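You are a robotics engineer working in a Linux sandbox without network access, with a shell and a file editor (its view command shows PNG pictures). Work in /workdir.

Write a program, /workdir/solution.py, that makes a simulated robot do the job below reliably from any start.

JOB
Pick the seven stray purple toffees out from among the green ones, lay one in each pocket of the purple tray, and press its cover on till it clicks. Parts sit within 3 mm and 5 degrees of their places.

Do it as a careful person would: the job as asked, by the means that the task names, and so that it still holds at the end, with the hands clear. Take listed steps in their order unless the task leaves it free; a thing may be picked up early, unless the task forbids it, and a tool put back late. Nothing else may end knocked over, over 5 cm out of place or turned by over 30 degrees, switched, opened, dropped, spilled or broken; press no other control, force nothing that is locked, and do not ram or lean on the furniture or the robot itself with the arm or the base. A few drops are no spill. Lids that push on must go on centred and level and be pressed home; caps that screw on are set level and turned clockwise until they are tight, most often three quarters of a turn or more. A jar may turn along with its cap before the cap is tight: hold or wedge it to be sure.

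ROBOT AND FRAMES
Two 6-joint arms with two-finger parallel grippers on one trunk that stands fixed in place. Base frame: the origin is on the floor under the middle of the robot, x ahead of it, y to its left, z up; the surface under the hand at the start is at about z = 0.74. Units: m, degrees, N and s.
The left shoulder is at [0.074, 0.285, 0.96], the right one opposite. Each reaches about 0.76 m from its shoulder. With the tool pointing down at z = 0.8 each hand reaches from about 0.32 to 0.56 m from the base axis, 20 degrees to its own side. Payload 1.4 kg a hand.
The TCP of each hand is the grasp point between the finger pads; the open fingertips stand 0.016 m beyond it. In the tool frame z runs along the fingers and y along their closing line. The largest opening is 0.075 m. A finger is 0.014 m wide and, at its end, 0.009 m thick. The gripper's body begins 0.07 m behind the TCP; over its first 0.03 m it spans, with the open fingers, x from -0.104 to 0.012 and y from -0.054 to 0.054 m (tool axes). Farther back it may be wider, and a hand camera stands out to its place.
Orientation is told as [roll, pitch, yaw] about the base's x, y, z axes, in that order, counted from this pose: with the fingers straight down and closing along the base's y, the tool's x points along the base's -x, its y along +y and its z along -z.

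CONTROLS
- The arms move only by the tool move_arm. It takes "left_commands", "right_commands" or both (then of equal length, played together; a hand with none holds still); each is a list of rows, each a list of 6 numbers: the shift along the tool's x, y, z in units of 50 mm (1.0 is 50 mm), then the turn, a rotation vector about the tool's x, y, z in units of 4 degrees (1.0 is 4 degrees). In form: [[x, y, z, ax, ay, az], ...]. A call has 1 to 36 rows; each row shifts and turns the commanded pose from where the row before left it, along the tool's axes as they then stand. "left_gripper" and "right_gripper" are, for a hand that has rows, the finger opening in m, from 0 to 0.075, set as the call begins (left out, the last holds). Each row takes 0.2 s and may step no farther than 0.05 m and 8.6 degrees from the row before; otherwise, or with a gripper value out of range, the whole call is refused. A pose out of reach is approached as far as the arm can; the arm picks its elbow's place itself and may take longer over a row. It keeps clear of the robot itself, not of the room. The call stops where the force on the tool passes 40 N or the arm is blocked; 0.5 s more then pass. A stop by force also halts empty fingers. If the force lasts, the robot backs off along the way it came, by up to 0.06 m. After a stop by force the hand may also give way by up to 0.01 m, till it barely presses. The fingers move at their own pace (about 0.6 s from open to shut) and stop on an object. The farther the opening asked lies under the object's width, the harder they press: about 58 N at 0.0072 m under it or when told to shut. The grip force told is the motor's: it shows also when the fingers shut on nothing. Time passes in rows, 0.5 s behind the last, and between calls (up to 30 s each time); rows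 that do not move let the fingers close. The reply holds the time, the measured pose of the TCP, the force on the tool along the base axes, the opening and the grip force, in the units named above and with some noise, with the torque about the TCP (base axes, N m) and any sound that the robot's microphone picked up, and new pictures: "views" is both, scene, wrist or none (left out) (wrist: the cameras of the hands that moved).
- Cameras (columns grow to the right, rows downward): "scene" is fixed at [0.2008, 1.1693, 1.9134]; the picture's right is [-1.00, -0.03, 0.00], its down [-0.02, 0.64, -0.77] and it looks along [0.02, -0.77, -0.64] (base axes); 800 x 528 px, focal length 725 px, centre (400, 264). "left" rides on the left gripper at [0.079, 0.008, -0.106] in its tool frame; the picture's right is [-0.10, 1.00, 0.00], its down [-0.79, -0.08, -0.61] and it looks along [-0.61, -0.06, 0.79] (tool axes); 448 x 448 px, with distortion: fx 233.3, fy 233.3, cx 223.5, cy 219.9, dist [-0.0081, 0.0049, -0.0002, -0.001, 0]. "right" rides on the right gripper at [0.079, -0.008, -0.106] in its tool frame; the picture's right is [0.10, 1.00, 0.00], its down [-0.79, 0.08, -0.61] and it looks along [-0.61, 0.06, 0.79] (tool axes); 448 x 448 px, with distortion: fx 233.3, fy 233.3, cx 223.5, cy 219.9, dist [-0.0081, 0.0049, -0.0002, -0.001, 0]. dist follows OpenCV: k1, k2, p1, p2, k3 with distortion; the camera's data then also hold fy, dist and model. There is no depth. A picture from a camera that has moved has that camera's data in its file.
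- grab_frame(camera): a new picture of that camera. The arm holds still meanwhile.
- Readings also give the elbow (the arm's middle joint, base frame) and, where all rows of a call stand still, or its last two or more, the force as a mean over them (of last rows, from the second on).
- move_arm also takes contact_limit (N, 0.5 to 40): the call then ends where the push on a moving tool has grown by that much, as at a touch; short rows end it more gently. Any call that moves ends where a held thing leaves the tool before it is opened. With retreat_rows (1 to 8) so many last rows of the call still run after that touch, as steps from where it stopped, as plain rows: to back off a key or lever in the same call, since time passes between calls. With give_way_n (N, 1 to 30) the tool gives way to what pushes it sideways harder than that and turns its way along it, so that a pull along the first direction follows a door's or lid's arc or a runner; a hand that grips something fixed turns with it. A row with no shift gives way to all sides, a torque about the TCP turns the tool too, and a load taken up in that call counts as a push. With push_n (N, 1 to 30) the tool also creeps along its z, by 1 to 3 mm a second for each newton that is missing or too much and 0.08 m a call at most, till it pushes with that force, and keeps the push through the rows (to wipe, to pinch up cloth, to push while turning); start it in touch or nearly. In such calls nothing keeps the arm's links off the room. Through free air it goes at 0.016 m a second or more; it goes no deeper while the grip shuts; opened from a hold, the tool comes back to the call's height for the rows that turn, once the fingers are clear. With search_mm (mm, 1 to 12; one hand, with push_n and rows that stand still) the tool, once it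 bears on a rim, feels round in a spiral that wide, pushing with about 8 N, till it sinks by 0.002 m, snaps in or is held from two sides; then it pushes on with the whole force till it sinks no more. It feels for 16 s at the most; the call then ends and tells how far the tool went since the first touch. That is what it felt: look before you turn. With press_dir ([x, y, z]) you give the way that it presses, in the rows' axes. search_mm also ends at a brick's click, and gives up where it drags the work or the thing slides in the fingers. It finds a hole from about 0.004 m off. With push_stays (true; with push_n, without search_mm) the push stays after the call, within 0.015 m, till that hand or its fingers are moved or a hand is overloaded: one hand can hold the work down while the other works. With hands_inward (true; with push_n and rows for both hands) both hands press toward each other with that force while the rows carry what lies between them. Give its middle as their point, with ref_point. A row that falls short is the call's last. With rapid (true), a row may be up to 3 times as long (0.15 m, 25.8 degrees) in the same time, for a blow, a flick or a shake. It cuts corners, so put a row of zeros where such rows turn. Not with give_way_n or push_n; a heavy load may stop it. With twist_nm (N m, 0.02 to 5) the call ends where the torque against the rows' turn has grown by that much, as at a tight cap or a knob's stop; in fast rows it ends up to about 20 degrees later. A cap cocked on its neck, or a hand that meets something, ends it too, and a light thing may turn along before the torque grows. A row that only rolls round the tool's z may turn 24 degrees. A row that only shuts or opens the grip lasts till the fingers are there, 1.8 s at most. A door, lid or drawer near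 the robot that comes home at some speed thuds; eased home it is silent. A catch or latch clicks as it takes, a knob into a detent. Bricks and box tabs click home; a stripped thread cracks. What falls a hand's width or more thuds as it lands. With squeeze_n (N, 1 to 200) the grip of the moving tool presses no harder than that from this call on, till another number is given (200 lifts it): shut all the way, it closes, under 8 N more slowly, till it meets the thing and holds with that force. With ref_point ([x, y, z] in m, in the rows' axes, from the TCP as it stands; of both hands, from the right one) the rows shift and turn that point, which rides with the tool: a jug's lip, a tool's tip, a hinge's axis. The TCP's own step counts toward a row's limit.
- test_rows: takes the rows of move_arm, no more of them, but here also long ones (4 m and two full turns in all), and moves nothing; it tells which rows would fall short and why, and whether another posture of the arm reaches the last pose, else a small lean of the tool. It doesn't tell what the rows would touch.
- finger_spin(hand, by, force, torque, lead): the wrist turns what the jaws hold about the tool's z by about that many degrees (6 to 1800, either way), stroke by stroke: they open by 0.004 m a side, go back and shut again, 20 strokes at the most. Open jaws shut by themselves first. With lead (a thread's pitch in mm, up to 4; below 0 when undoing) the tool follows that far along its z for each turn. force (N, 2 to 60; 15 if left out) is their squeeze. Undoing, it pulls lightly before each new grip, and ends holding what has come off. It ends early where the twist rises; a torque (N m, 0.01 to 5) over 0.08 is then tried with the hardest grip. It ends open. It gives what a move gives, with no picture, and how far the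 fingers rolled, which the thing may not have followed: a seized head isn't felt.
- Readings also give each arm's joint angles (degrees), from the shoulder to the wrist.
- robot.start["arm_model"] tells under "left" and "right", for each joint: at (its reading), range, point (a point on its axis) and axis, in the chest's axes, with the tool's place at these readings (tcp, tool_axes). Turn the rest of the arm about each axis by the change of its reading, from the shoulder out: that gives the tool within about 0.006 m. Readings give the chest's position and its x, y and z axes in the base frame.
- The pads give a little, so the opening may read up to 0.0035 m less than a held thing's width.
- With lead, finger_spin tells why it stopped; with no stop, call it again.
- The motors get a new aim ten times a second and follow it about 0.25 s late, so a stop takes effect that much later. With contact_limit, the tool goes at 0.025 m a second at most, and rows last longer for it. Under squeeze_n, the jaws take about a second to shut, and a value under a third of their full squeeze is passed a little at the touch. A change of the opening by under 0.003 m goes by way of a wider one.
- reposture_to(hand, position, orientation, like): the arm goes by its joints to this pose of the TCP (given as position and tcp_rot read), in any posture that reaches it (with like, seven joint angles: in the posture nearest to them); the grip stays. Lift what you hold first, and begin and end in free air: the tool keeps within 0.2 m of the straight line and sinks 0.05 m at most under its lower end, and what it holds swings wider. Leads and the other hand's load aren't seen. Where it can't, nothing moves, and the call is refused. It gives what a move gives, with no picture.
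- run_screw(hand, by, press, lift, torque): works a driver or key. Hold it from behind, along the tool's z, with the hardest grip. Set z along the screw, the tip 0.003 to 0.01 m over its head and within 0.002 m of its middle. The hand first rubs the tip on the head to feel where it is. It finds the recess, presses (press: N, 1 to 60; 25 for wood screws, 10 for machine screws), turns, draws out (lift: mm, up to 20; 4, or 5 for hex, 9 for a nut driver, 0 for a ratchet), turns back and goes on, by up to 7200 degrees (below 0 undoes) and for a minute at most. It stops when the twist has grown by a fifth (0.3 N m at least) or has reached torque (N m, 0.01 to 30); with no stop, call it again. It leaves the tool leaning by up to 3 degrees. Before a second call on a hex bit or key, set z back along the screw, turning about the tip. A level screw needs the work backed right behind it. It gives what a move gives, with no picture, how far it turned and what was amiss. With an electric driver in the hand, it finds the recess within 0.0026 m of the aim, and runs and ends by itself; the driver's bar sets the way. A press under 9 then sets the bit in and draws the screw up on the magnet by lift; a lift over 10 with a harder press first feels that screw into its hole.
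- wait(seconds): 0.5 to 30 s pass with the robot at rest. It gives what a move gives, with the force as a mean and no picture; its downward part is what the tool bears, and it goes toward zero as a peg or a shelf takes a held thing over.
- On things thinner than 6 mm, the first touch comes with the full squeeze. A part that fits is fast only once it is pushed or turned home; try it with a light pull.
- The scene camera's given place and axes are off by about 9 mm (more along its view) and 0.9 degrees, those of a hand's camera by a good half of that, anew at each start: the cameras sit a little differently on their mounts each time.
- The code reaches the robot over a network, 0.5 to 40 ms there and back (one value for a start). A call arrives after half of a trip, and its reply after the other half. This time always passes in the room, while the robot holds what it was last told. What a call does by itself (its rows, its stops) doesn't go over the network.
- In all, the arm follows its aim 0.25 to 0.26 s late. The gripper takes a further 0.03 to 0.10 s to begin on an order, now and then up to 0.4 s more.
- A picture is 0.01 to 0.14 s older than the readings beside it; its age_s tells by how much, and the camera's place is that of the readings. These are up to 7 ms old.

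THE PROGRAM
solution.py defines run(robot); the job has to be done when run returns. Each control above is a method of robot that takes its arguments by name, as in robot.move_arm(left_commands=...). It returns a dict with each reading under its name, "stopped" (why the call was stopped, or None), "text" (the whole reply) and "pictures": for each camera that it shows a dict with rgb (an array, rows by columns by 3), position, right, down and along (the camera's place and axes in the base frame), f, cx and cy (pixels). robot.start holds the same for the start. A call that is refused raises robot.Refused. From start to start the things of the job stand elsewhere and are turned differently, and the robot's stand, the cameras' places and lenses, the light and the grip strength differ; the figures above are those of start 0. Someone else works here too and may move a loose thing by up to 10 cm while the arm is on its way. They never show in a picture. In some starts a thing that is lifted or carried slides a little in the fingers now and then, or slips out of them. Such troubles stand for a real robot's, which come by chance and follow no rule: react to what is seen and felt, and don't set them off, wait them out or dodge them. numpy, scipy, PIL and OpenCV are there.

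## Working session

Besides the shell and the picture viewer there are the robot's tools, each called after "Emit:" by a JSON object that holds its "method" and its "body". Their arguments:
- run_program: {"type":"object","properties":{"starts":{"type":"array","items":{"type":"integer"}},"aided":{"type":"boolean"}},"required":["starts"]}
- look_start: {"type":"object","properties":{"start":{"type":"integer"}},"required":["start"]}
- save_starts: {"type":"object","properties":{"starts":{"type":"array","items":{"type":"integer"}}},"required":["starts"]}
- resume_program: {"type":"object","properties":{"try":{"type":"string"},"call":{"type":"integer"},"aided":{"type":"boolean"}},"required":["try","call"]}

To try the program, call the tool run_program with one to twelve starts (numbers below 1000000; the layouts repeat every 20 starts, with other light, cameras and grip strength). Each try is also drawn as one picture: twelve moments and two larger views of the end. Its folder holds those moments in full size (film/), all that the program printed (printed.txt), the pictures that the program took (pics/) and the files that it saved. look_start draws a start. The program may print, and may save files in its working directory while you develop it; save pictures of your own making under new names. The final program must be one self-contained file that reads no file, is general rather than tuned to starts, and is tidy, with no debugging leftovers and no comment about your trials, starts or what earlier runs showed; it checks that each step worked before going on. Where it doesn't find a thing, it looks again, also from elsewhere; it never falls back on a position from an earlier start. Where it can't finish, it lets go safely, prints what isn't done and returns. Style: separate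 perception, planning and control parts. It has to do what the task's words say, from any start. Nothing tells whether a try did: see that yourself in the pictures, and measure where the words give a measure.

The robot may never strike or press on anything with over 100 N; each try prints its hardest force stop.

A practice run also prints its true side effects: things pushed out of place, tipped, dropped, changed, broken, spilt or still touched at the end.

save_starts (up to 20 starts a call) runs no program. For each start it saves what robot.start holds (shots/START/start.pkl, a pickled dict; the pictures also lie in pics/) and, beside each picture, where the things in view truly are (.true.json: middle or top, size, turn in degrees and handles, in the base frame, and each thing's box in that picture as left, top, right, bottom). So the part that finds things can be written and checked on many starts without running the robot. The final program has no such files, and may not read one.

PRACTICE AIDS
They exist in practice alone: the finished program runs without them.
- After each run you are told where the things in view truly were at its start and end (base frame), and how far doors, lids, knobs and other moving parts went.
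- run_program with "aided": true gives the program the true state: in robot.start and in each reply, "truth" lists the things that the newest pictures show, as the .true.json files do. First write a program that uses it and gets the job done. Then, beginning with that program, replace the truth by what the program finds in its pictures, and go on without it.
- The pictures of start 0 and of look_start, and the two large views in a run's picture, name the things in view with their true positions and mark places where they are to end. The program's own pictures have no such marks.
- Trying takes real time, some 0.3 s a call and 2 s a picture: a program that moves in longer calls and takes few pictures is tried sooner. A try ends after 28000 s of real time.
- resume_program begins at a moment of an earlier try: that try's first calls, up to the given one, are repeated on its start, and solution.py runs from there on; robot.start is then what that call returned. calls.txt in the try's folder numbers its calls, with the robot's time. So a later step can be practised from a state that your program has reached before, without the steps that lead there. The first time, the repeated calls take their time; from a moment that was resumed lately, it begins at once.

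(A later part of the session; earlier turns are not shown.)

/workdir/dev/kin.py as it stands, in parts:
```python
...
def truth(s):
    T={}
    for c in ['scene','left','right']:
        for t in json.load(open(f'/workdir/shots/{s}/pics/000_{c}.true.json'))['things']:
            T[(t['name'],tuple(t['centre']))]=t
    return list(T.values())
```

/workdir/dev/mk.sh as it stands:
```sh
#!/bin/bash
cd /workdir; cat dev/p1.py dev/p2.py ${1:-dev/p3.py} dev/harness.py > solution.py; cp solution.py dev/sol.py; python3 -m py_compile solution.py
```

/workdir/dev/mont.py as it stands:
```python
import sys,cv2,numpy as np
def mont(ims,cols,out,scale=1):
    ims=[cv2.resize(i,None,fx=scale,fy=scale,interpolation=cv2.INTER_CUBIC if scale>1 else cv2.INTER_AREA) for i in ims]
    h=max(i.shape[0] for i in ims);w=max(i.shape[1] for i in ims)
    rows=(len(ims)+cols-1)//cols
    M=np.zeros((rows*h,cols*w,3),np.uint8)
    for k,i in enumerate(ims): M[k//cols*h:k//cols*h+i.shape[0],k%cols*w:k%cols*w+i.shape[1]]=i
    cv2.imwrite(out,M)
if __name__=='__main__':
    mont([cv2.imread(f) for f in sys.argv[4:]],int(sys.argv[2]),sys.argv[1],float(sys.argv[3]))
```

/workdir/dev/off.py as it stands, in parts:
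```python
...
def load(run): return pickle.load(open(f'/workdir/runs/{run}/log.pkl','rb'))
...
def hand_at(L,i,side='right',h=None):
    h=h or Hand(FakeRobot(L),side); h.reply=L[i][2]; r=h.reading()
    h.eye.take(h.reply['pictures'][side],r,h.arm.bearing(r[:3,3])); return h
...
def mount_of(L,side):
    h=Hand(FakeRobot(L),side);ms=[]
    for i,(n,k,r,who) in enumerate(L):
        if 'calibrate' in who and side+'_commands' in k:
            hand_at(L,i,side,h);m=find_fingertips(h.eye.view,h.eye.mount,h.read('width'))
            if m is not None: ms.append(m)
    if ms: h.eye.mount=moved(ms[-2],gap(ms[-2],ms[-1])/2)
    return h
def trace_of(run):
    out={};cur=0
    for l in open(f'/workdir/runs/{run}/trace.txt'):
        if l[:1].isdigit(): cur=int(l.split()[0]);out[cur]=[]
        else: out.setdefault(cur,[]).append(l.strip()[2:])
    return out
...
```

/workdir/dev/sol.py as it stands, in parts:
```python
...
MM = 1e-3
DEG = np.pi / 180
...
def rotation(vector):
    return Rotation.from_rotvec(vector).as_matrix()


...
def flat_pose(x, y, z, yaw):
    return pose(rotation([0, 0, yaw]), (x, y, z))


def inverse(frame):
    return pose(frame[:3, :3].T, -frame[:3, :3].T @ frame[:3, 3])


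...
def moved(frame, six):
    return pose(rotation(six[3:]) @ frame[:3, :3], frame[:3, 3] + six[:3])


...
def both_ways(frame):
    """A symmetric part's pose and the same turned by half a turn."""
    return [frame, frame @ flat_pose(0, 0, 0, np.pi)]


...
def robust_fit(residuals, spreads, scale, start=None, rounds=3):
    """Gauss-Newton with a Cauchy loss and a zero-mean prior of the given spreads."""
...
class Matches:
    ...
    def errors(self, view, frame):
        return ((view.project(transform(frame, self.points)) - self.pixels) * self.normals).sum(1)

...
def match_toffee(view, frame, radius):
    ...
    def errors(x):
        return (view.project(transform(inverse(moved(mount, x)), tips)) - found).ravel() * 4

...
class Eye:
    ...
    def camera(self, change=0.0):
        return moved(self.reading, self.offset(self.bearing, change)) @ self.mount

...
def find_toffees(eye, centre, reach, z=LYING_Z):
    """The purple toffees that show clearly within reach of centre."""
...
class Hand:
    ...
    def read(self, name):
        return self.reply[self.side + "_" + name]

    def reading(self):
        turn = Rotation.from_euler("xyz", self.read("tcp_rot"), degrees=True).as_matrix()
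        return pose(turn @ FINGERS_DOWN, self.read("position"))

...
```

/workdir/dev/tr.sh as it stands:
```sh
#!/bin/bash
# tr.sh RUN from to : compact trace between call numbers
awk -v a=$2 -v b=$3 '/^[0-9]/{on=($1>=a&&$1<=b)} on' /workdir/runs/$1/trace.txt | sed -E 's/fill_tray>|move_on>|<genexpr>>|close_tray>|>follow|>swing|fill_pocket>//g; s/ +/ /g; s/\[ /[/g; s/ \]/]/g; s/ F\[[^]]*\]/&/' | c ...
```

```bash
cd /workdir && for s in 6 0 7; do echo == $s; cat runs/015_start$s/printed.txt | head -20; done; cat dev/off.py
```

```text
== 6
Trying again: a toffee won't go into its pocket
Trying again: a toffee won't go into its pocket
Trying again: a toffee won't go into its pocket
Trying again: a toffee won't go into its pocket
Trying again: a toffee won't go into its pocket
Trying again: a toffee won't go into its pocket
Trying again: a toffee is gone
Trying again: the pocket is out of reach
Trying again: the pocket is out of reach
Trying again: the pocket is out of reach
Trying again: a toffee is gone
Trying again: a toffee is gone
Not done: 5 pockets lack a toffee, and the cover is off.
== 0
Trying again: the fingers met something
Trying again: the grip missed
Trying again: the hand won't settle
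Trying again: the hand won't settle
Trying again: the hand won't settle
Trying again: a toffee won't go into its pocket
Trying again: a toffee won't go into its pocket
Trying again: a toffee won't go into its pocket
Not done: 2 pockets lack a toffee, and the cover is off.
== 7
Trying again: the grip missed
Trying again: the grip missed
Trying again: the grip missed
Trying again: the grip missed
Trying again: the grip missed
Trying again: the grip missed
Not done: 4 pockets lack a toffee, and the cover is off.
import sys,pickle; sys.path.insert(0,'/workdir/dev')
from sol import *
from mont import mont
np.set_printoptions(suppress=True,linewidth=200,precision=2)
def load(run): return pickle.load(open(f'/workdir/runs/{run}/log.pkl','rb'))
class FakeRobot:
    def __init__(s,L): s.start=L[0][2]
def hand_at(L,i,side='right',h=None):
    h=h or Hand(FakeRobot(L),side); h.reply=L[i][2]; r=h.reading()
    h.eye.take(h.reply['pictures'][side],r,h.arm.bearing(r[:3,3])); return h
import sol,re
def mount_of(L,side):
    h=Hand(FakeRobot(L),side);ms=[]
    for i,(n,k,r,who) in enumerate(L):
        if 'calibrate' in who and side+'_commands' in k:
            hand_at(L,i,side,h);m=find_fingertips(h.eye.view,h.eye.mount,h.read('width'))
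            if m is not None: ms.append(m)
    if ms: h.eye.mount=moved(ms[-2],gap(ms[-2],ms[-1])/2)
    return h
def trace_of(run):
    out={};cur=0
    for l in open(f'/workdir/runs/{run}/trace.txt'):
        if l[:1].isdigit(): cur=int(l.split()[0]);out[cur]=[]
        else: out.setdefault(cur,[]).append(l.strip()[2:])
    return out
def nums(s): return [float(x) for x in re.findall(r'-?\d+\.?\d*(?:e-?\d+)?',s)]
def error_at(L,T,i,side):
    for j in range(i,0,-1):
        if side+'_commands' in L[j][1]:
            for l in T.get(j,[])[::-1]:
                if l.startswith('level') and l.endswith('True'): return np.array(nums(l)[-3:])*[DEG,DEG,MM]
    return np.zeros(3)
```

```bash
cd /workdir && dev/tr.sh 015_start3 74 92 260
```

```text
74 137.8 pick>go r [0.3356, -0.0159, 0.7922] [2.0, -2.6, 43.8] F[-1.7, -1.7, 2.2] w0.0425 g0.1 
 # toffee [334.64 -17.9 750.02] 134.11 0.94
 # steer [-1.96 -2.97 -7.3 0.22 0.01 0.13]
75 138.6 pick>steer>nudge r [0.3333, -0.0197, 0.7826] [2.1, -2.9, 43.8] F[0.4, 1.1, 0.7] w0.0425 g0.1 
 # toffee [335.19 -18.03 749.96] 134.13 0.94
 # steer [0.89 0.7 2.24 -0.05 0.16 0.13]
76 139.6 pick>nudge r [0.3343, -0.0194, 0.7692] [2.1, -2.6, 44.3] F[-2.0, -0.8, 0.7] w0.0425 g0.0 
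 # toffee [334.31 -18.41 750.67] 134.17 0.89
 # steer [-0.99 0.02 -0.65 0.21 -0.03 -0.31]
77 143.8 pick>grip r [0.3382, -0.0162, 0.7747] [2.4, -3.6, 44.1] F[-0.7, -0.4, 2.6] w0.0002 g0.5 
78 145.2 recover>rise r [0.3348, -0.0193, 0.8323] [2.3, -2.2, 44.2] F[0.1, 0.5, -1.2] w0.0002 g0.0 
79 148.4 inspect_tray>look_at r [0.3159, -0.3534, 0.8411] [2.4, 25.0, -11.9] F[1.2, 0.3, -0.7] w0.0037 g0.1 
 # level match_tray 1 [242.78 -340.54 740.] -92.12 219 370 [-1.04 -5.2 -10.51] True
 # pocket 0.0 0 0.70766467 1.0
 # pocket 0.03 0 0.82732797 1.0
 # pocket 0.0 0 0.9087211 1.0
 # ['empty', 'empty', 'empty', 'empty', 'filled', 'filled', 'filled']
80 150.9 survey>locate_bin>look_at r [0.3152, -0.1069, 0.9192] [1.4, 5.4, 38.2] F[2.9, 1.8, -0.8] w0.0037 g0.0 
 # bin score 41.0
 # toffees [([437, -72, 741], 0.92), ([335, -11, 746], 0.92), ([352, 88, 746], 0.78)]
 # level match_bin 4 [347.1 -37.34 740.] -90.03 86 136 [-2.26 -5.13 -4.34] True
 # bin score 42.73
 # toffees [([441, -74, 746], 0.92), ([337, -13, 749], 0.92), ([355, 87, 747], 0.81)]
 # level match_bin 4 [347.13 -37.38 740.] -90.03 86 136 [-2.28 -5.13 -4.32] True
 # toffees [([441, -74, 746], 0.92), ([337, -13, 749], 0.92), ([355, 87, 746], 0.81)]
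81 154.2 survey>look_at r [0.3279, -0.0017, 0.9026] [2.1, -4.8, 48.8] F[4.8, 3.7, 0.8] w0.0037 g0.1 
 # toffees [([435, -74, 745], 0.92), ([332, -14, 749], 0.97), ([418, 40, 746], 0.92), ([349, 85, 747], 0.94)]
 # NEXT [434.63 -73.87 745.37] 2.91
82 156.4 plan>examine>look_at r [0.448, -0.0676, 0.8242] [2.4, 6.4, 31.1] F[-4.8, -2.7, -0.4] w0.0037 g0.1 
 # bin score 17.31
 # toffees [([414, -79, 735], 0.97), ([398, 36, 731], 0.86)]
 # level match_bin 3 [326.69 -39.93 740.] -90.02 42 136 [-1.36 -6.65 13.09] True
 # bin score 24.2
 # toffees [([415, -77, 751], 0.97), ([399, 39, 750], 0.92), ([331, 89, 749], 0.58), ([315, -16, 759], 0.42)]
 # level match_bin 4 [328.01 -35.88 740.] -90.46 45 136 [-1.38 -8.34 12.55] True
 # toffees [([417, -75, 750], 0.97)]
 # plan 146 (0, np.float64(16.3), 0.042, array([-15., -0., 0.]), np.float64(0.0028))
83 162.6 pick r [0.4132, -0.0748, 0.8162] [6.5, 11.7, -89.1] F[4.5, 1.2, -1.7] w0.042 g0.1 
 # toffee [420.26 -75.31 750.69] 0.35 0.06
 # toffees []
84 166.1 inspect_tray>look_at r [0.3172, -0.3509, 0.8276] [1.6, 27.7, -11.4] F[-1.8, 1.4, -0.1] w0.0044 g0.1 
 # level match_tray 1 [243.09 -341.32 740.] -92.17 215 370 [-0.78 -5.34 -10.97] True
 # pocket 0.06 0 0.6325159 1.0
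 # pocket 0.03 1 0.4490793 1.0
 # pocket 0.0 0 0.93149155 1.0
 # ['empty', 'empty', 'empty', 'empty', 'filled', 'filled', 'filled']
85 168.6 survey>locate_bin>look_at r [0.3025, -0.1046, 0.9207] [1.2, 5.7, 39.9] F[-0.6, -1.6, -2.2] w0.0044 g0.1 
 # bin score 37.97
 # toffees [([334, -12, 747], 0.89), ([435, -73, 743], 0.86), ([352, 88, 746], 0.83)]
 # level match_bin 4 [346.73 -38.59 740.] -90.04 89 136 [-2.24 -5.13 -4.48] True
 # bin score 44.78
 # toffees [([439, -76, 749], 0.86), ([337, -14, 750], 0.89), ([356, 86, 746], 0.86)]
 # level match_bin 4 [346.73 -38.67 740.] -90.04 89 136 [-2.26 -5.11 -4.43] True
 # toffees [([337, -14, 750], 0.89), ([439, -76, 749], 0.86), ([356, 86, 746], 0.86)]
86 172.1 survey>look_at r [0.3255, -0.0008, 0.9025] [2.3, -4.6, 48.5] F[-3.0, -4.1, -1.1] w0.0044 g0.0 
 # toffees [([433, -75, 745], 0.92), ([331, -14, 747], 0.97), ([417, 40, 744], 0.92), ([348, 84, 746], 0.92)]
 # NEXT [348.1 84.25 746.46] 169.19
87 174.1 plan>examine>look_at r [0.3525, 0.0873, 0.8304] [2.3, -5.2, 52.7] F[-5.9, -8.8, -0.7] w0.0044 g0.1 
 # bin score 12.8
 # toffees [([413, 38, 746], 0.94), ([344, 82, 748], 0.92)]
 # level match_bin 3 [339.63 -38. 740.] -89.81 29 136 [-2.83 -4.51 0.63] True
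 # bin score 14.0
 # toffees [([413, 37, 751], 0.92), ([345, 81, 752], 0.94)]
 # level match_bin 3 [340.17 -37.79 740.] -89.8 29 136 [-2.89 -4.47 0.95] True
 # toffees [([345, 81, 752], 0.92)]
 # plan 48 (2, np.float64(32.6), 0.037, array([0., 0., 0.]), np.float64(0.0025))
88 176.7 pick r [0.3447, 0.0695, 0.8294] [4.3, 2.1, 78.7] F[1.6, 1.9, 1.1] w0.0373 g0.0 
 # toffee [346.24 79.06 754.43] 168.8 0.94
89 177.7 pick>go r [0.3548, 0.0767, 0.8119] [2.5, -1.1, 78.5] F[3.5, 2.6, 5.4] w0.0371 g0.0 
 # toffee [345.58 79.81 753.11] 169.2 0.83
 # steer [-12.03 -11.62 -29.24 -3.33 2.78 0.57]
90 178.9 recover>rise r [0.3459, 0.0651, 0.8347] [4.3, 2.7, 78.6] F[3.9, 4.9, 0.0] w0.0373 g0.1 
91 182.9 inspect_tray>look_at r [0.3168, -0.3539, 0.8367] [3.1, 24.8, -10.9] F[5.1, -1.7, -1.2] w0.0053 g0.2 
 # level match_tray 1 [242.69 -340.78 740.] -92.13 210 370 [-1.04 -5.16 -10.57] True
 # pocket 0.0 0 0.69161206 1.0
 # pocket 0.06 0 0.78927433 1.0
 # pocket 0.0 0 0.9181633 1.0
 # ['empty', 'empty', 'empty', 'empty', 'filled', 'filled', 'filled']
92 185.4 survey>locate_bin>look_at r [0.3151, -0.106, 0.9185] [1.3, 5.4, 38.4] F[0.0, -0.2, -1.5] w0.0053 g0.0 
 # bin score 40.98
 # toffees [([437, -73, 739], 0.92), ([334, -12, 746], 0.89), ([352, 87, 745], 0.83)]
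 # level match_bin 4 [346.97 -37.92 740.] -90.14 85 136 [-2.22 -5.26 -4.2] True
 # bin score 41.45
 # toffees [([441, -75, 745], 0.92), ([337, -14, 750], 0.89), ([356, 86, 747], 0.83)]
 # level match_bin 4 [347.07 -37.91 740.] -90.13 85 136 [-2.24 -5.29 -4.23] True
 # toffees [([441, -75, 745], 0.92), ([337, -14, 750], 0.89), ([356, 86, 747], 0.83)]
```

```bash
cd /workdir && cat dev/show.py | head -30; python3 dev/show.py 015_start3 81,82,83,88,89,112 3 1; python3 - <<'E'
import sys; sys.path.insert(0,'dev')
from kin import truth
t=truth(3)
for k in (t if isinstance(t,list) else t.items()): print(k)
E
```

```text
import sys,pickle,cv2,numpy as np
from mont import mont
run=sys.argv[1];ids=[int(a) for a in sys.argv[2].split(',')];cols=int(sys.argv[3]);sc=float(sys.argv[4])
box=[int(a) for a in sys.argv[5].split(',')] if len(sys.argv)>5 else [0,0,448,448]
L=pickle.load(open(f'/workdir/runs/{run}/log.pkl','rb'));ims=[]
for i in ids:
    for c,p in L[i][2].get('pictures',{}).items():
        im=((p['rgb'][box[1]:box[3],box[0]:box[2],::-1]/255.)**.7*255).astype('uint8');im=cv2.resize(im,None,fx=sc,fy=sc,interpolation=cv2.INTER_CUBIC if sc>1 else cv2.INTER_AREA)
        cv2.putText(im,str(i),(3,16),0,.6,(0,255,255),2);ims.append(im)
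mont(ims,cols,'/workdir/tmp/a.png')
{'name': 'tasting tray', 'centre': [0.241, -0.348, 0.747], 'size': [0.202, 0.17, 0.014], 'yaw': -88.0, 'tilt': 0, 'foot_top_z': [0.74, 0.754], 'box': [188, -11, 376, 125]}
{'name': 'purple toffee', 'centre': [0.252, 0.051, 0.752], 'size': [0.031, 0.06, 0.016], 'yaw': 175.0, 'tilt': 0, 'foot_top_z': [0.744, 0.76]}
{'name': 'purple toffee', 'centre': [0.255, -0.096, 0.752], 'size': [0.031, 0.06, 0.016], 'yaw': 171.0, 'tilt': 0, 'foot_top_z': [0.744, 0.76], 'box': [426, 73, 454, 110]}
{'name': 'purple toffee', 'centre': [0.344, 0.096, 0.752], 'size': [0.031, 0.06, 0.016], 'yaw': -8.0, 'tilt': 0, 'foot_top_z': [0.744, 0.76]}
{'name': 'purple toffee', 'centre': [0.334, -0.004, 0.752], 'size': [0.031, 0.06, 0.016], 'yaw': 137.0, 'tilt': 0, 'foot_top_z': [0.744, 0.76]}
{'name': 'purple toffee', 'centre': [0.346, -0.141, 0.752], 'size': [0.031, 0.06, 0.016], 'yaw': -80.0, 'tilt': 0, 'foot_top_z': [0.744, 0.76], 'box': [366, 134, 402, 171]}
{'name': 'purple toffee', 'centre': [0.413, 0.055, 0.752], 'size': [0.031, 0.06, 0.016], 'yaw': 12.0, 'tilt': 0, 'foot_top_z': [0.744, 0.76], 'box': [440, 199, 453, 213]}
{'name': 'purple toffee', 'centre': [0.435, -0.057, 0.752], 'size': [0.031, 0.06, 0.016], 'yaw': -174.0, 'tilt': 0, 'foot_top_z': [0.744, 0.76], 'box': [376, 198, 416, 215]}
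{'name': 'tray cover', 'centre': [0.511, -0.36, 0.765], 'size': [0.196, 0.164, 0.05], 'yaw': 128.0, 'tilt': 0, 'foot_top_z': [0.74, 0.79], 'box': [159, 155, 278, 260]}
{'name': 'green toffee', 'centre': [0.273, -0.049, 0.752], 'size': [0.03, 0.077, 0.016], 'yaw': -103.0, 'tilt': 0, 'foot_top_z': [0.744, 0.76], 'box': [443, 125, 453, 141]}
{'name': 'green toffee', 'centre': [0.256, 0.0, 0.752], 'size': [0.03, 0.077, 0.016], 'yaw': 80.0, 'tilt': 0, 'foot_top_z': [0.744, 0.76]}
{'name': 'green toffee', 'centre': [0.346, -0.088, 0.752], 'size': [0.03, 0.077, 0.016], 'yaw': -84.0, 'tilt': 0, 'foot_top_z': [0.744, 0.76], 'box': [392, 134, 438, 180]}
{'name': 'green toffee', 'centre': [0.356, -0.052, 0.752], 'size': [0.03, 0.077, 0.016], 'yaw': 96.0, 'tilt': 0, 'foot_top_z': [0.744, 0.76], 'box': [408, 144, 453, 189]}
{'name': 'low sweet bin', 'centre': [0.344, -0.024, 0.765], 'size': [0.32, 0.27, 0.05], 'yaw': -87.0, 'tilt': 0, 'foot_top_z': [0.74, 0.79], 'box': [322, 46, 454, 245]}
{'name': 'green toffee', 'centre': [0.267, -0.159, 0.752], 'size': [0.03, 0.077, 0.016], 'yaw': 102.0, 'tilt': 0, 'foot_top_z': [0.744, 0.76], 'box': [385, 61, 431, 126]}
{'name': 'green toffee', 'centre': [0.327, 0.048, 0.752], 'size': [0.03, 0.077, 0.016], 'yaw': -93.0, 'tilt': 0, 'foot_top_z': [0.744, 0.76]}
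```

View /workdir/tmp/a.png

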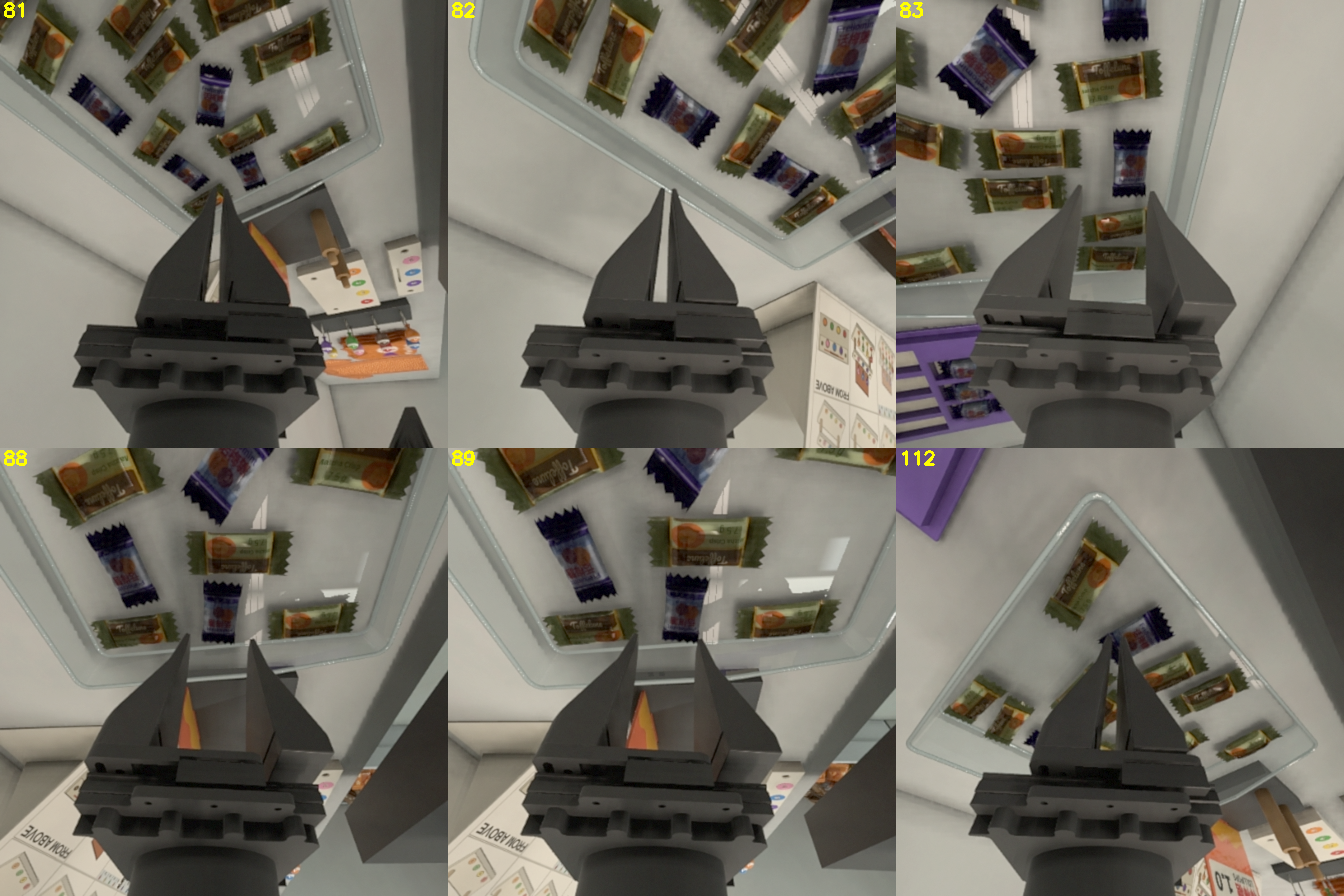

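```bash
cd /workdir && python3 - <<'E'
import sys; sys.path.insert(0,'dev')
from off import *
L=load('015_start3')
print(L[0][2]['arm_model']['right']['range'])
for i in (80,81,82,83,86,87,88,89,90,110,111,112,113):
    n,k,r,who=L[i]
    s='left' if 'left_commands' in k else 'right'
    rows=np.array(k[s+'_commands'])
    print(i,s,who[-30:],r['time'],len(rows),r[s+'_joint angles'],[p.get('age_s') for p in r.get('pictures',{}).values()],r[s+'_ft_torque'])
print(np.array(L[82][1]['right_commands']).round(2))
print(L[82][2]['text'])
E
dev/tr.sh 015_start3 109 114 200
```

```text
[[-148.0, 173.0], [-88.0, 118.0], [0.0, 0.0], [2.0, 175.0], [-88.0, 88.0], [2.0, 178.0], [-118.0, 118.0]]
80 right urvey>locate_bin>look_at>swing 150.9 9 [36.7, 26.5, 0.0, 86.9, 72.0, 88.8, -1.5] [0.031] [0.03, 0.04, -0.03]
81 right survey>look_at>swing 154.2 4 [47.3, 35.8, 0.0, 74.5, 65.0, 87.7, -1.5] [0.051] [-0.01, 0.11, 0.02]
82 right ket>plan>examine>look_at>swing 156.4 6 [30.2, 72.0, 0.0, 27.9, 86.5, 87.8, -0.9] [0.053] [0.03, 0.04, -0.01]
83 right enexpr>>fill_pocket>pick>swing 162.6 18 [23.8, 29.3, 0.0, 110.5, 29.5, 81.9, 114.4] [0.044] [-0.03, -0.08, 0.0]
86 right survey>look_at>swing 172.1 4 [47.5, 35.8, 0.0, 74.6, 65.1, 87.6, -1.0] [0.033] [0.03, -0.02, 0.03]
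87 right ket>plan>examine>look_at>swing 174.1 4 [52.2, 63.1, 0.0, 41.9, 69.8, 87.7, -0.5] [0.039] [0.03, -0.01, 0.0]
88 right enexpr>>fill_pocket>pick>swing 176.7 5 [53.6, 71.7, 0.0, 26.4, 85.6, 87.0, -25.2] [0.05] [-0.02, -0.05, -0.07]
89 right ><genexpr>>fill_pocket>pick>go 177.7 2 [53.3, 68.8, 0.0, 35.5, 75.8, 87.3, -25.3] [0.052] [0.54, -0.24, -0.04]
90 right recover>rise 178.9 3 [53.3, 71.8, 0.0, 25.3, 87.2, 87.3, -25.4] [] [-0.02, -0.02, -0.04]
110 left xamine>look_at>work_with>swing 227.0 10 [28.9, 8.0, 0.0, 100.9, 62.6, 87.1, -0.7] [] [-0.01, -0.01, 0.02]
111 left xamine>look_at>work_with>swing 229.4 9 [-21.6, 2.7, 0.0, 100.4, 77.5, 87.9, -21.9] [] [-0.04, 0.01, -0.03]
112 right ket>plan>examine>look_at>swing 231.8 9 [37.4, 26.9, 0.0, 113.3, 47.8, 87.5, -1.7] [0.055] [0.06, -0.01, 0.04]
113 right enexpr>>fill_pocket>pick>swing 234.8 8 [29.9, 33.1, 0.0, 103.7, 59.3, 78.8, 43.1] [0.053] [0.04, -0.03, 0.03]
[[-0.28 -0.49  0.17  0.09  0.41  0.77]
 [-0.23 -0.44  0.21  0.02  0.38  0.75]
 [-0.19 -0.45  0.23  0.    0.38  0.75]
 [-0.15 -0.46  0.26 -0.02  0.38  0.75]
 [-0.11 -0.46  0.28 -0.04  0.38  0.75]
 [-0.06 -0.47  0.3  -0.06  0.38  0.75]]
time: 156.4
left_position: [0.2813, 0.4008, 0.9812]
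left_tcp_rot: [-1.9, -0.4, 0.1]
left_force: [0.3, 0.1, -0.8]
left_ft_torque: [0.03, 0.0, 0.0]
left_width: 0.0033
left_grasp_force: 0.1
left_joint angles: [-22.0, 2.8, 0.0, 101.5, 76.1, 88.0, -21.9]
left_elbow: [0.088, 0.314, 1.2272]
right_position: [0.448, -0.0676, 0.8242]
right_tcp_rot: [2.4, 6.4, 31.1]
right_force: [-4.8, -2.7, -0.4]
right_ft_torque: [0.03, 0.04, -0.01]
right_width: 0.0037
right_grasp_force: 0.1
right_joint angles: [30.2, 72.0, 0.0, 27.9, 86.5, 87.8, -0.9]
right_elbow: [0.2951, -0.1638, 1.0391]
right joints allow a turn about the tool's z of: [120.0, -120.0]
chest position: [-0.0001, -0.0002, 0.96]
chest axes: [[1.0, 0.0, 0.0], [0.0, 1.0, 0.0], [0.0, 0.0, 1.0]]
109 224.4 bring_nearer>set_down>release>rise l [0.2542, -0.0933, 0.8258] [0.2, 12.5, -10.9] F[-4.9, 6.6, -1.9] w0.0373 g0.0 
 # NEXT [250.58 -146.38 752.] 74.8
110 227.0 plan>examine>look_at>work_with l [0.3191, 0.1483, 0.9551] [-2.8, -8.6, -29.6] F[2.4, -2.6, 0.2] w0.0373 g0.1 
111 229.4 plan>examine>look_at>work_with l [0.2805, 0.3985, 0.9861] [-2.2, -0.2, -0.3] F[4.3, 1.8, 2.0] w0.0373 g0.0 
112 231.8 plan>examine>look_at r [0.2676, -0.1341, 0.814] [2.7, 7.9, 39.0] F[2.5, -0.4, -0.1] w0.0053 g0.1 
 # bin score 22.21
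 # toffees [([271, -107, 771], 0.67)]
 # level match_bin 2 [349.2 -41.67 740.] -90.2 68 136 [-2.42 -6.17 14.94] True
 # bin score 34.26
 # toffees [([270, -108, 770], 0.69)]
 # level match_bin 1 [348.02 -41.93 740.] -90.14 68 136 [-2.25 -5.21 14.61] True
 # toffees [([269, -108, 768], 0.69)]
 # plan 152 (0, np.float64(1.5), 0.042, array([0., 0., 0.]), np.float64(0.005))
113 234.8 pick r [0.2724, -0.1066, 0.8302] [-3.3, 19.3, -15.3] F[-0.7, -0.4, -1.3] w0.0422 g0.0 
 # toffee [269.05 -104.81 773.15] 74.47 1.0
114 235.9 pick>go r [0.274, -0.1031, 0.7972] [-3.3, 19.2, -16.7] F[0.5, 0.5, 2.2] w0.0422 g0.0 
 # toffee [268.86 -104.86 773.11] 74.67 0.92
 # steer [-2.65 -2.44 -6.93 -0.02 0.44 0.4]
```

```bash
cd /workdir && dev/tr.sh 015_start3 93 99 200; python3 - <<'E'
import sys; sys.path.insert(0,'dev')
from off import *
import glob
for run in ('015_start3','015_start6','015_start0','015_start7','014_start3','013_start3'):
    L=load(run);T=trace_of(run)
    for i,(n,k,r,who) in enumerate(L):
        for s in ('left','right'):
            if s+'_commands' in k and r[s+'_joint angles'][4]>80 and r.get('pictures'):
                lv=[l for l in T.get(i,[]) if l.startswith('level')]
                print(run,i,s,who[-22:],r[s+'_joint angles'],lv[-1][-32:] if lv else '')
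E
```

```text
93 189.1 survey>look_at r [0.3271, -0.0028, 0.902] [2.1, -4.5, 48.4] F[-4.7, -5.5, 0.0] w0.0053 g0.2 
 # toffees [([435, -75, 745], 1.0), ([334, -14, 747], 1.0), ([351, 84, 746], 0.92), ([419, 39, 745], 0.92)]
 # NEXT [419.33 38.77 745.21] 8.69
94 191.6 plan>examine>look_at r [0.4189, 0.0358, 0.8395] [2.2, -3.9, 43.0] F[5.6, 5.3, -0.3] w0.0053 g0.0 
 # bin score 10.46
 # toffees [([400, 30, 731], 0.94), ([332, 73, 736], 0.81)]
 # level match_bin 2 [328.59 -75.78 740.] -90.41 35 136 [-1.75 -7.64 15.5] True
 # bin score 14.0
 # toffees [([335, 77, 755], 0.89), ([403, 33, 751], 1.0)]
 # level match_bin 3 [330.82 -76.65 740.] -90.2 35 136 [-2.58 -8.1 15.93] True
 # toffees [([405, 33, 751], 1.0)]
 # plan 74 None
95 197.1 bring_nearer>look_at>work_with r [0.3215, -0.3792, 0.9334] [4.6, 7.1, 0.3] F[4.2, -1.0, 1.1] w0.0053 g0.0 
96 199.4 bring_nearer>look_at>work_with l [0.319, 0.1512, 0.9541] [-2.4, -9.8, -29.6] F[-3.4, 2.2, -2.8] w0.0033 g0.1 
97 201.8 bring_nearer>look_at l [0.3222, -0.0921, 0.9129] [-2.1, -10.1, -56.1] F[-4.9, 7.3, -2.4] w0.0033 g0.0 
 # bin score 33.69
 # toffees [([434, -51, 749], 0.94)]
 # level match_bin 2 [340.8 -19.56 740.] -86.04 64 136 [2.32 -0.32 -3.57] True
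 # bin score 33.3
 # toffees [([435, -51, 749], 0.94)]
 # level match_bin 2 [341. -19.41 740.] -86.07 64 136 [2.38 -0.32 -3.62] True
 # places [([70.0, -80.0], 165), ([70.0, -80.0], 75), ([70.0, -80.0], 120), ([70.0, -80.0], 30)]
98 205.5 bring_nearer>plan>examine>look_at l [0.4367, 0.0942, 0.8355] [-2.1, 0.6, -28.8] F[-3.9, 1.4, -0.6] w0.0033 g0.1 
 # bin score 20.33
 # toffees [([412, 57, 748], 1.0), ([341, 97, 750], 0.72), ([332, -2, 747], 0.69), ([438, -58, 745], 0.97)]
 # level match_bin 5 [344.63 -23.54 740.] -85.5 51 136 [1.72 -0.82 -1.79] True
 # bin score 23.22
 # toffees [([412, 56, 751], 0.97), ([341, 96, 752], 0.72), ([332, -3, 751], 0.69), ([438, -59, 749], 0.97)]
 # level match_bin 5 [344.63 -23.58 740.] -85.5 51 136 [1.71 -0.83 -1.83] True
 # toffees [([412, 56, 751], 0.97)]
 # plan 84 (0, 1.9, 0.042, array([0., 0., 0.]), np.float64(0.0066))
99 208.9 bring_nearer>pick l [0.4095, 0.0634, 0.8314] [-1.7, 9.0, -76.2] F[1.6, -1.4, 0.8] w0.0421 g0.0 
 # toffee [408.85 57.09 750.93] 13.23 1.0
015_start3 82 right >examine>look_at>swing [30.2, 72.0, 0.0, 27.9, 86.5, 87.8, -0.9]  45 136 [-1.38 -8.34 12.55] True
015_start3 88 right fill_pocket>pick>swing [53.6, 71.7, 0.0, 26.4, 85.6, 87.0, -25.2] 
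015_start3 94 right >examine>look_at>swing [42.4, 70.7, 0.0, 25.0, 80.3, 87.7, -0.6]  35 136 [-2.58 -8.1  15.93] True
015_start3 105 left pr>>bring_nearer>swing [56.0, 63.4, 0.0, 44.1, 80.6, 81.7, 44.6]  53 136 [ 2.34 -1.01 -7.03] True
015_start3 164 right fill_pocket>pick>swing [54.5, 73.5, 0.0, 23.8, 86.8, 89.3, -24.0] 
015_start0 115 right >fill_pocket>pick>rise [48.6, 66.5, 0.0, 37.6, 81.5, 92.4, -58.7] 
015_start7 5 right ect_tray>look_at>swing [-38.7, 55.8, 0.0, 51.6, 81.8, 91.0, 1.7] 314 370 [ 1.99  0.46 -2.07] True
015_start7 25 right ect_tray>look_at>swing [-39.0, 58.1, 0.0, 46.9, 83.6, 91.1, 1.4] 269 370 [ 1.84  0.53 -2.21] True
015_start7 55 right ect_tray>look_at>swing [-38.1, 56.9, 0.0, 48.9, 81.6, 91.7, 1.3] 245 370 [ 1.67  0.67 -2.74] True
015_start7 77 right ect_tray>look_at>swing [-38.2, 58.9, 0.0, 46.4, 83.3, 90.6, 1.2] 240 370 [ 1.87  0.51 -2.11] True
015_start7 107 right ect_tray>look_at>swing [-38.7, 57.2, 0.0, 48.3, 82.5, 91.7, 1.5] 207 370 [ 1.65  0.63 -2.43] True
013_start3 49 right ocket>pick>rise>follow [62.8, 58.3, 0.0, 55.4, 81.3, 92.5, -18.9] 
013_start3 59 right cket>pick>swing>follow [45.4, 60.2, 0.0, 51.5, 83.0, 88.6, 1.2] 
013_start3 64 right ocket>pick>rise>follow [44.9, 61.7, 0.0, 49.5, 84.3, 88.3, 1.1] 
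```

```bash
cd /workdir && cat > dev/e13.py <<'E'


def run(robot):
    import pickle
    L = pickle.load(open('/workdir/runs/015_start3/log.pkl', 'rb'))
    robot.move_arm(**L[82][1])
    for _ in range(3):
        robot.move_arm(right_commands=[[0]*6]*2, views='wrist')
    for _ in range(6):
        robot.move_arm(right_commands=[[0.3, 0, -0.06, 0, 0, 0]], views='wrist')
    for _ in range(6):
        robot.move_arm(right_commands=[[-0.3, 0, 0.06, 0, 0, 0]], views='wrist')
E
dev/mk.sh dev/e13.py; head -c 600 runs/015_start3/calls.txt; sed -n 80,84p runs/015_start3/calls.txt | cut -c1-150
```

```text
1 4.3 s move_arm
2 6.5 s move_arm
3 7.6 s move_arm
4 9.7 s move_arm
5 11.7 s move_arm
6 14.4 s move_arm
7 18.8 s move_arm
8 20.7 s move_arm
9 24.1 s move_arm
10 25.2 s move_arm
11 26.0 s move_arm
12 27.1 s move_arm
13 29.8 s move_arm
14 31.2 s move_arm
15 34.2 s move_arm
16 35.2 s move_arm
17 36.3 s move_arm
18 37.1 s move_arm
19 38.3 s move_arm
20 39.5 s move_arm
21 40.8 s move_arm
22 42.5 s move_arm
23 44.9 s move_arm
24 48.6 s move_arm
25 50.9 s move_arm
26 52.5 s move_arm
27 53.5 s move_arm
28 56.3 s move_arm
29 59.4 s move_arm
30 63.3 s move_arm
31 65.6 s move_arm
32 68.0 s move_arm
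33 7280 150.9 s move_arm
81 154.2 s move_arm
82 156.4 s move_arm
83 162.6 s move_arm
84 166.1 s move_arm
```

Emit:
{"method": "resume_program", "body": {"try": "015_start3", "call": 81}}

```text
start 3: the program ran to its end; ended at 167 s after 16 calls; force stops 0; side effects: none; picture: runs/017_start3/film.png
truly, at the start (base frame, m): tasting tray middle [0.241, -0.348, 0.747], turned -88.0 degrees; purple toffee middle [0.252, 0.051, 0.752], turned 175.0 degrees; purple toffee middle [0.255, -0.096, 0.752], turned 171.0 degrees; purple toffee middle [0.344, 0.096, 0.752], turned -8.0 degrees; purple toffee middle [0.334, -0.004, 0.752], turned 137.0 degrees; purple toffee middle [0.346, -0.141, 0.752], turned -80.0 degrees; purple toffee middle [0.413, 0.055, 0.752], turned 12.0 degrees; purple toffee middle [0.435, -0.057, 0.752], turned -174.0 degrees; tray cover middle [0.511, -0.36, 0.765], turned 128.0 degrees; green toffee middle [0.273, -0.049, 0.752], turned -103.0 degrees; green toffee middle [0.256, 0.0, 0.752], turned 80.0 degrees; green toffee middle [0.346, -0.088, 0.752], turned -84.0 degrees; green toffee middle [0.356, -0.052, 0.752], turned 96.0 degrees; low sweet bin middle [0.344, -0.024, 0.765], turned -87.0 degrees; green toffee middle [0.267, -0.159, 0.752], turned 102.0 degrees; green toffee middle [0.327, 0.048, 0.752], turned -93.0 degrees
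truly, at the end (base frame, m): tasting tray middle [0.241, -0.348, 0.747], turned -88.0 degrees; purple toffee middle [0.253, 0.051, 0.752], turned 176.0 degrees; purple toffee middle [0.28, -0.39, 0.754], turned 92.0 degrees; purple toffee middle [0.344, 0.096, 0.752], turned -8.0 degrees; purple toffee middle [0.334, -0.004, 0.752], turned 137.0 degrees; purple toffee middle [0.279, -0.347, 0.754], turned -88.0 degrees; purple toffee middle [0.413, 0.055, 0.752], turned 12.0 degrees; purple toffee middle [0.435, -0.057, 0.752], turned -174.0 degrees; tray cover middle [0.511, -0.36, 0.765], turned 128.0 degrees; green toffee middle [0.412, 0.002, 0.752], turned -74.0 degrees; green toffee middle [0.435, -0.114, 0.752], turned 101.0 degrees; green toffee middle [0.356, -0.052, 0.752], turned 96.0 degrees; green toffee middle [0.433, -0.154, 0.752], turned -91.0 degrees; low sweet bin middle [0.344, -0.024, 0.765], turned -87.0 degrees; green toffee middle [0.346, -0.088, 0.752], turned -84.0 degrees; green toffee middle [0.42, 0.108, 0.752], turned 94.0 degrees
```

```bash
cd /workdir && cat > dev/an23.py <<'E'
from off import *
L0=load('015_start3');L=load('017_start3')
print(list(L[0][2].keys()))
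h=mount_of(L0,'right')
TT=[(435,-57,-174),(413,55,12),(344,96,-8),(334,-4,137)]
def camfit(h):
    h.eye.error=np.array([-2.28*DEG,-5.13*DEG,-4.3*MM])
    found=find_toffees(h.eye,np.array([.39,0]),.2)
    pairs=[]
    for f in found:
        t=min(TT,key=lambda t:np.hypot(t[0]-f[0,3]/MM,t[1]-17-f[1,3]/MM))
        T=min(both_ways(flat_pose(t[0]*MM,t[1]*MM,.752,t[2]*DEG)),key=lambda w:-w[:3,0]@f[:3,0])
        pairs.append((T,match_toffee(h.eye.view,inverse(h.eye.camera())@f,3)))
    if len(pairs)<2: return None,len(pairs)
    cam=h.reading()
    res=lambda x:np.concatenate([m.errors(h.eye.view,inverse(moved(cam,x)@h.eye.mount)@T) for T,m in pairs])
    x=np.zeros(6)
    for sc in (50,20,5,1,.6): x=robust_fit(res,[.1]*3+[.3]*3,sc,x,rounds=6)
    b=rotation([0,0,-h.eye.bearing])
    return np.r_[b@x[:3]/MM,b@x[3:]/DEG],(len(pairs),np.median(np.abs(res(x))).round(2))
for LL,ids in ((L0,(80,81,82,87,88,94)),(L,range(1,17))):
    for i in ids:
        hand_at(LL,i,'right',h); print(i,h.read('joint angles'),h.read('position'),*camfit(h))
E
cd dev && python3 an23.py
```

```text
['stopped', 'text', 'time', 'left_position', 'left_tcp_rot', 'left_force', 'left_ft_torque', 'left_width', 'left_grasp_force', 'left_joint angles', 'left_elbow', 'right_position', 'right_tcp_rot', 'right_force', 'right_ft_torque', 'right_width', 'right_grasp_force', 'right_joint angles', 'right_elbow', "right joints allow a turn about the tool's z of", 'chest position', 'chest axes', 'pictures', 'arm_model']
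80 [36.7, 26.5, 0.0, 86.9, 72.0, 88.8, -1.5] [0.3152, -0.1069, 0.9192] [  6.94   1.71 -11.9   -0.51  -6.7    4.16] (3, np.float64(0.33))
81 [47.3, 35.8, 0.0, 74.5, 65.0, 87.7, -1.5] [0.3279, -0.0017, 0.9026] [ 6.8   2.91 -2.21 -0.78 -5.81  3.81] (4, np.float64(0.36))
82 [30.2, 72.0, 0.0, 27.9, 86.5, 87.8, -0.9] [0.448, -0.0676, 0.8242] [ 22.64   9.71  13.33  -2.11 -10.37   3.33] (2, np.float64(0.17))
87 [52.2, 63.1, 0.0, 41.9, 69.8, 87.7, -0.5] [0.3525, 0.0873, 0.8304] [ 9.94  9.04 -0.69 -2.16 -5.98  2.85] (2, np.float64(0.3))
88 [53.6, 71.7, 0.0, 26.4, 85.6, 87.0, -25.2] [0.3447, 0.0695, 0.8294] [ 9.96 11.09 -5.28 -1.71 -7.38  3.22] (2, np.float64(0.34))
94 [42.4, 70.7, 0.0, 25.0, 80.3, 87.7, -0.6] [0.4189, 0.0358, 0.8395] [ 18.74  11.8   14.53  -2.73 -10.75   2.61] (2, np.float64(0.29))
1 [30.5, 72.0, 0.0, 25.8, 87.8, 87.6, -0.8] [0.4484, -0.0635, 0.8328] None 1
2 [30.5, 72.2, 0.0, 25.5, 87.1, 87.6, -0.8] [0.4521, -0.0618, 0.8321] [10.94  9.26  2.75 -2.29 -7.76  3.01] (4, np.float64(0.31))
3 [30.5, 72.2, 0.0, 25.9, 87.1, 87.6, -0.8] [0.4505, -0.0628, 0.8307] [ 1.45  9.13 -5.28 -2.34 -5.67  3.05] (4, np.float64(0.4))
4 [30.5, 72.1, 0.0, 25.9, 87.1, 87.6, -0.8] [0.4505, -0.0628, 0.8307] [ 1.36  9.12 -5.31 -2.33 -5.68  3.05] (4, np.float64(0.38))
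5 [30.4, 62.0, 0.0, 42.9, 78.2, 87.6, -0.8] [0.4433, -0.0677, 0.8411] [-13.05   9.11 -17.29  -2.2   -2.71   3.03] (4, np.float64(0.34))
6 [30.3, 57.7, 0.0, 53.5, 74.4, 87.6, -0.9] [0.4247, -0.0793, 0.8339] [-12.48   9.12 -17.51  -2.11  -2.28   3.28] (4, np.float64(0.33))
7 [30.5, 52.1, 0.0, 61.5, 71.3, 87.6, -0.9] [0.4122, -0.0854, 0.8435] [ 2.84  7.8  -6.6  -2.24 -5.56  3.  ] (4, np.float64(0.33))
8 [30.4, 48.0, 0.0, 67.4, 69.2, 87.6, -1.0] [0.4025, -0.0922, 0.8498] [ 3.93  8.42 -5.81 -2.23 -5.73  3.04] (4, np.float64(0.33))
9 [30.2, 44.2, 0.0, 73.1, 67.4, 87.6, -1.1] [0.3902, -0.1006, 0.8545] [ 4.49  8.72 -6.51 -2.03 -5.71  3.23] (4, np.float64(0.28))
10 [30.3, 40.5, 0.0, 78.8, 65.5, 87.6, -1.1] [0.377, -0.1077, 0.8576] [ 4.69  7.14 -7.28 -1.7  -5.64  2.99] (4, np.float64(0.43))
11 [30.3, 43.5, 0.0, 73.8, 66.7, 87.6, -1.0] [0.3907, -0.0996, 0.8562] [ 5.65  8.2  -5.44 -2.1  -6.2   3.08] (4, np.float64(0.3))
12 [30.3, 47.4, 0.0, 68.1, 68.7, 87.6, -1.0] [0.4022, -0.0929, 0.8513] [ 5.16  8.95 -4.99 -2.25 -6.26  3.03] (4, np.float64(0.31))
13 [30.3, 51.6, 0.0, 61.2, 71.3, 87.6, -0.9] [0.415, -0.0852, 0.8477] [ 5.24  9.17 -4.47 -2.28 -6.25  3.01] (4, np.float64(0.34))
14 [30.4, 56.3, 0.0, 53.3, 74.6, 87.6, -0.9] [0.4268, -0.0773, 0.8445] [ 4.94  8.86 -4.53 -2.37 -6.38  2.99] (4, np.float64(0.35))
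15 [30.5, 62.2, 0.0, 42.7, 78.9, 87.6, -0.8] [0.4407, -0.0681, 0.8411] [ 4.54  8.32 -3.93 -2.39 -6.31  2.87] (4, np.float64(0.38))
16 [30.6, 72.1, 0.0, 26.3, 87.1, 87.6, -0.8] [0.4487, -0.0627, 0.83] [14.91  8.03  5.21 -2.1  -9.08  3.08] (3, np.float64(0.33))
```

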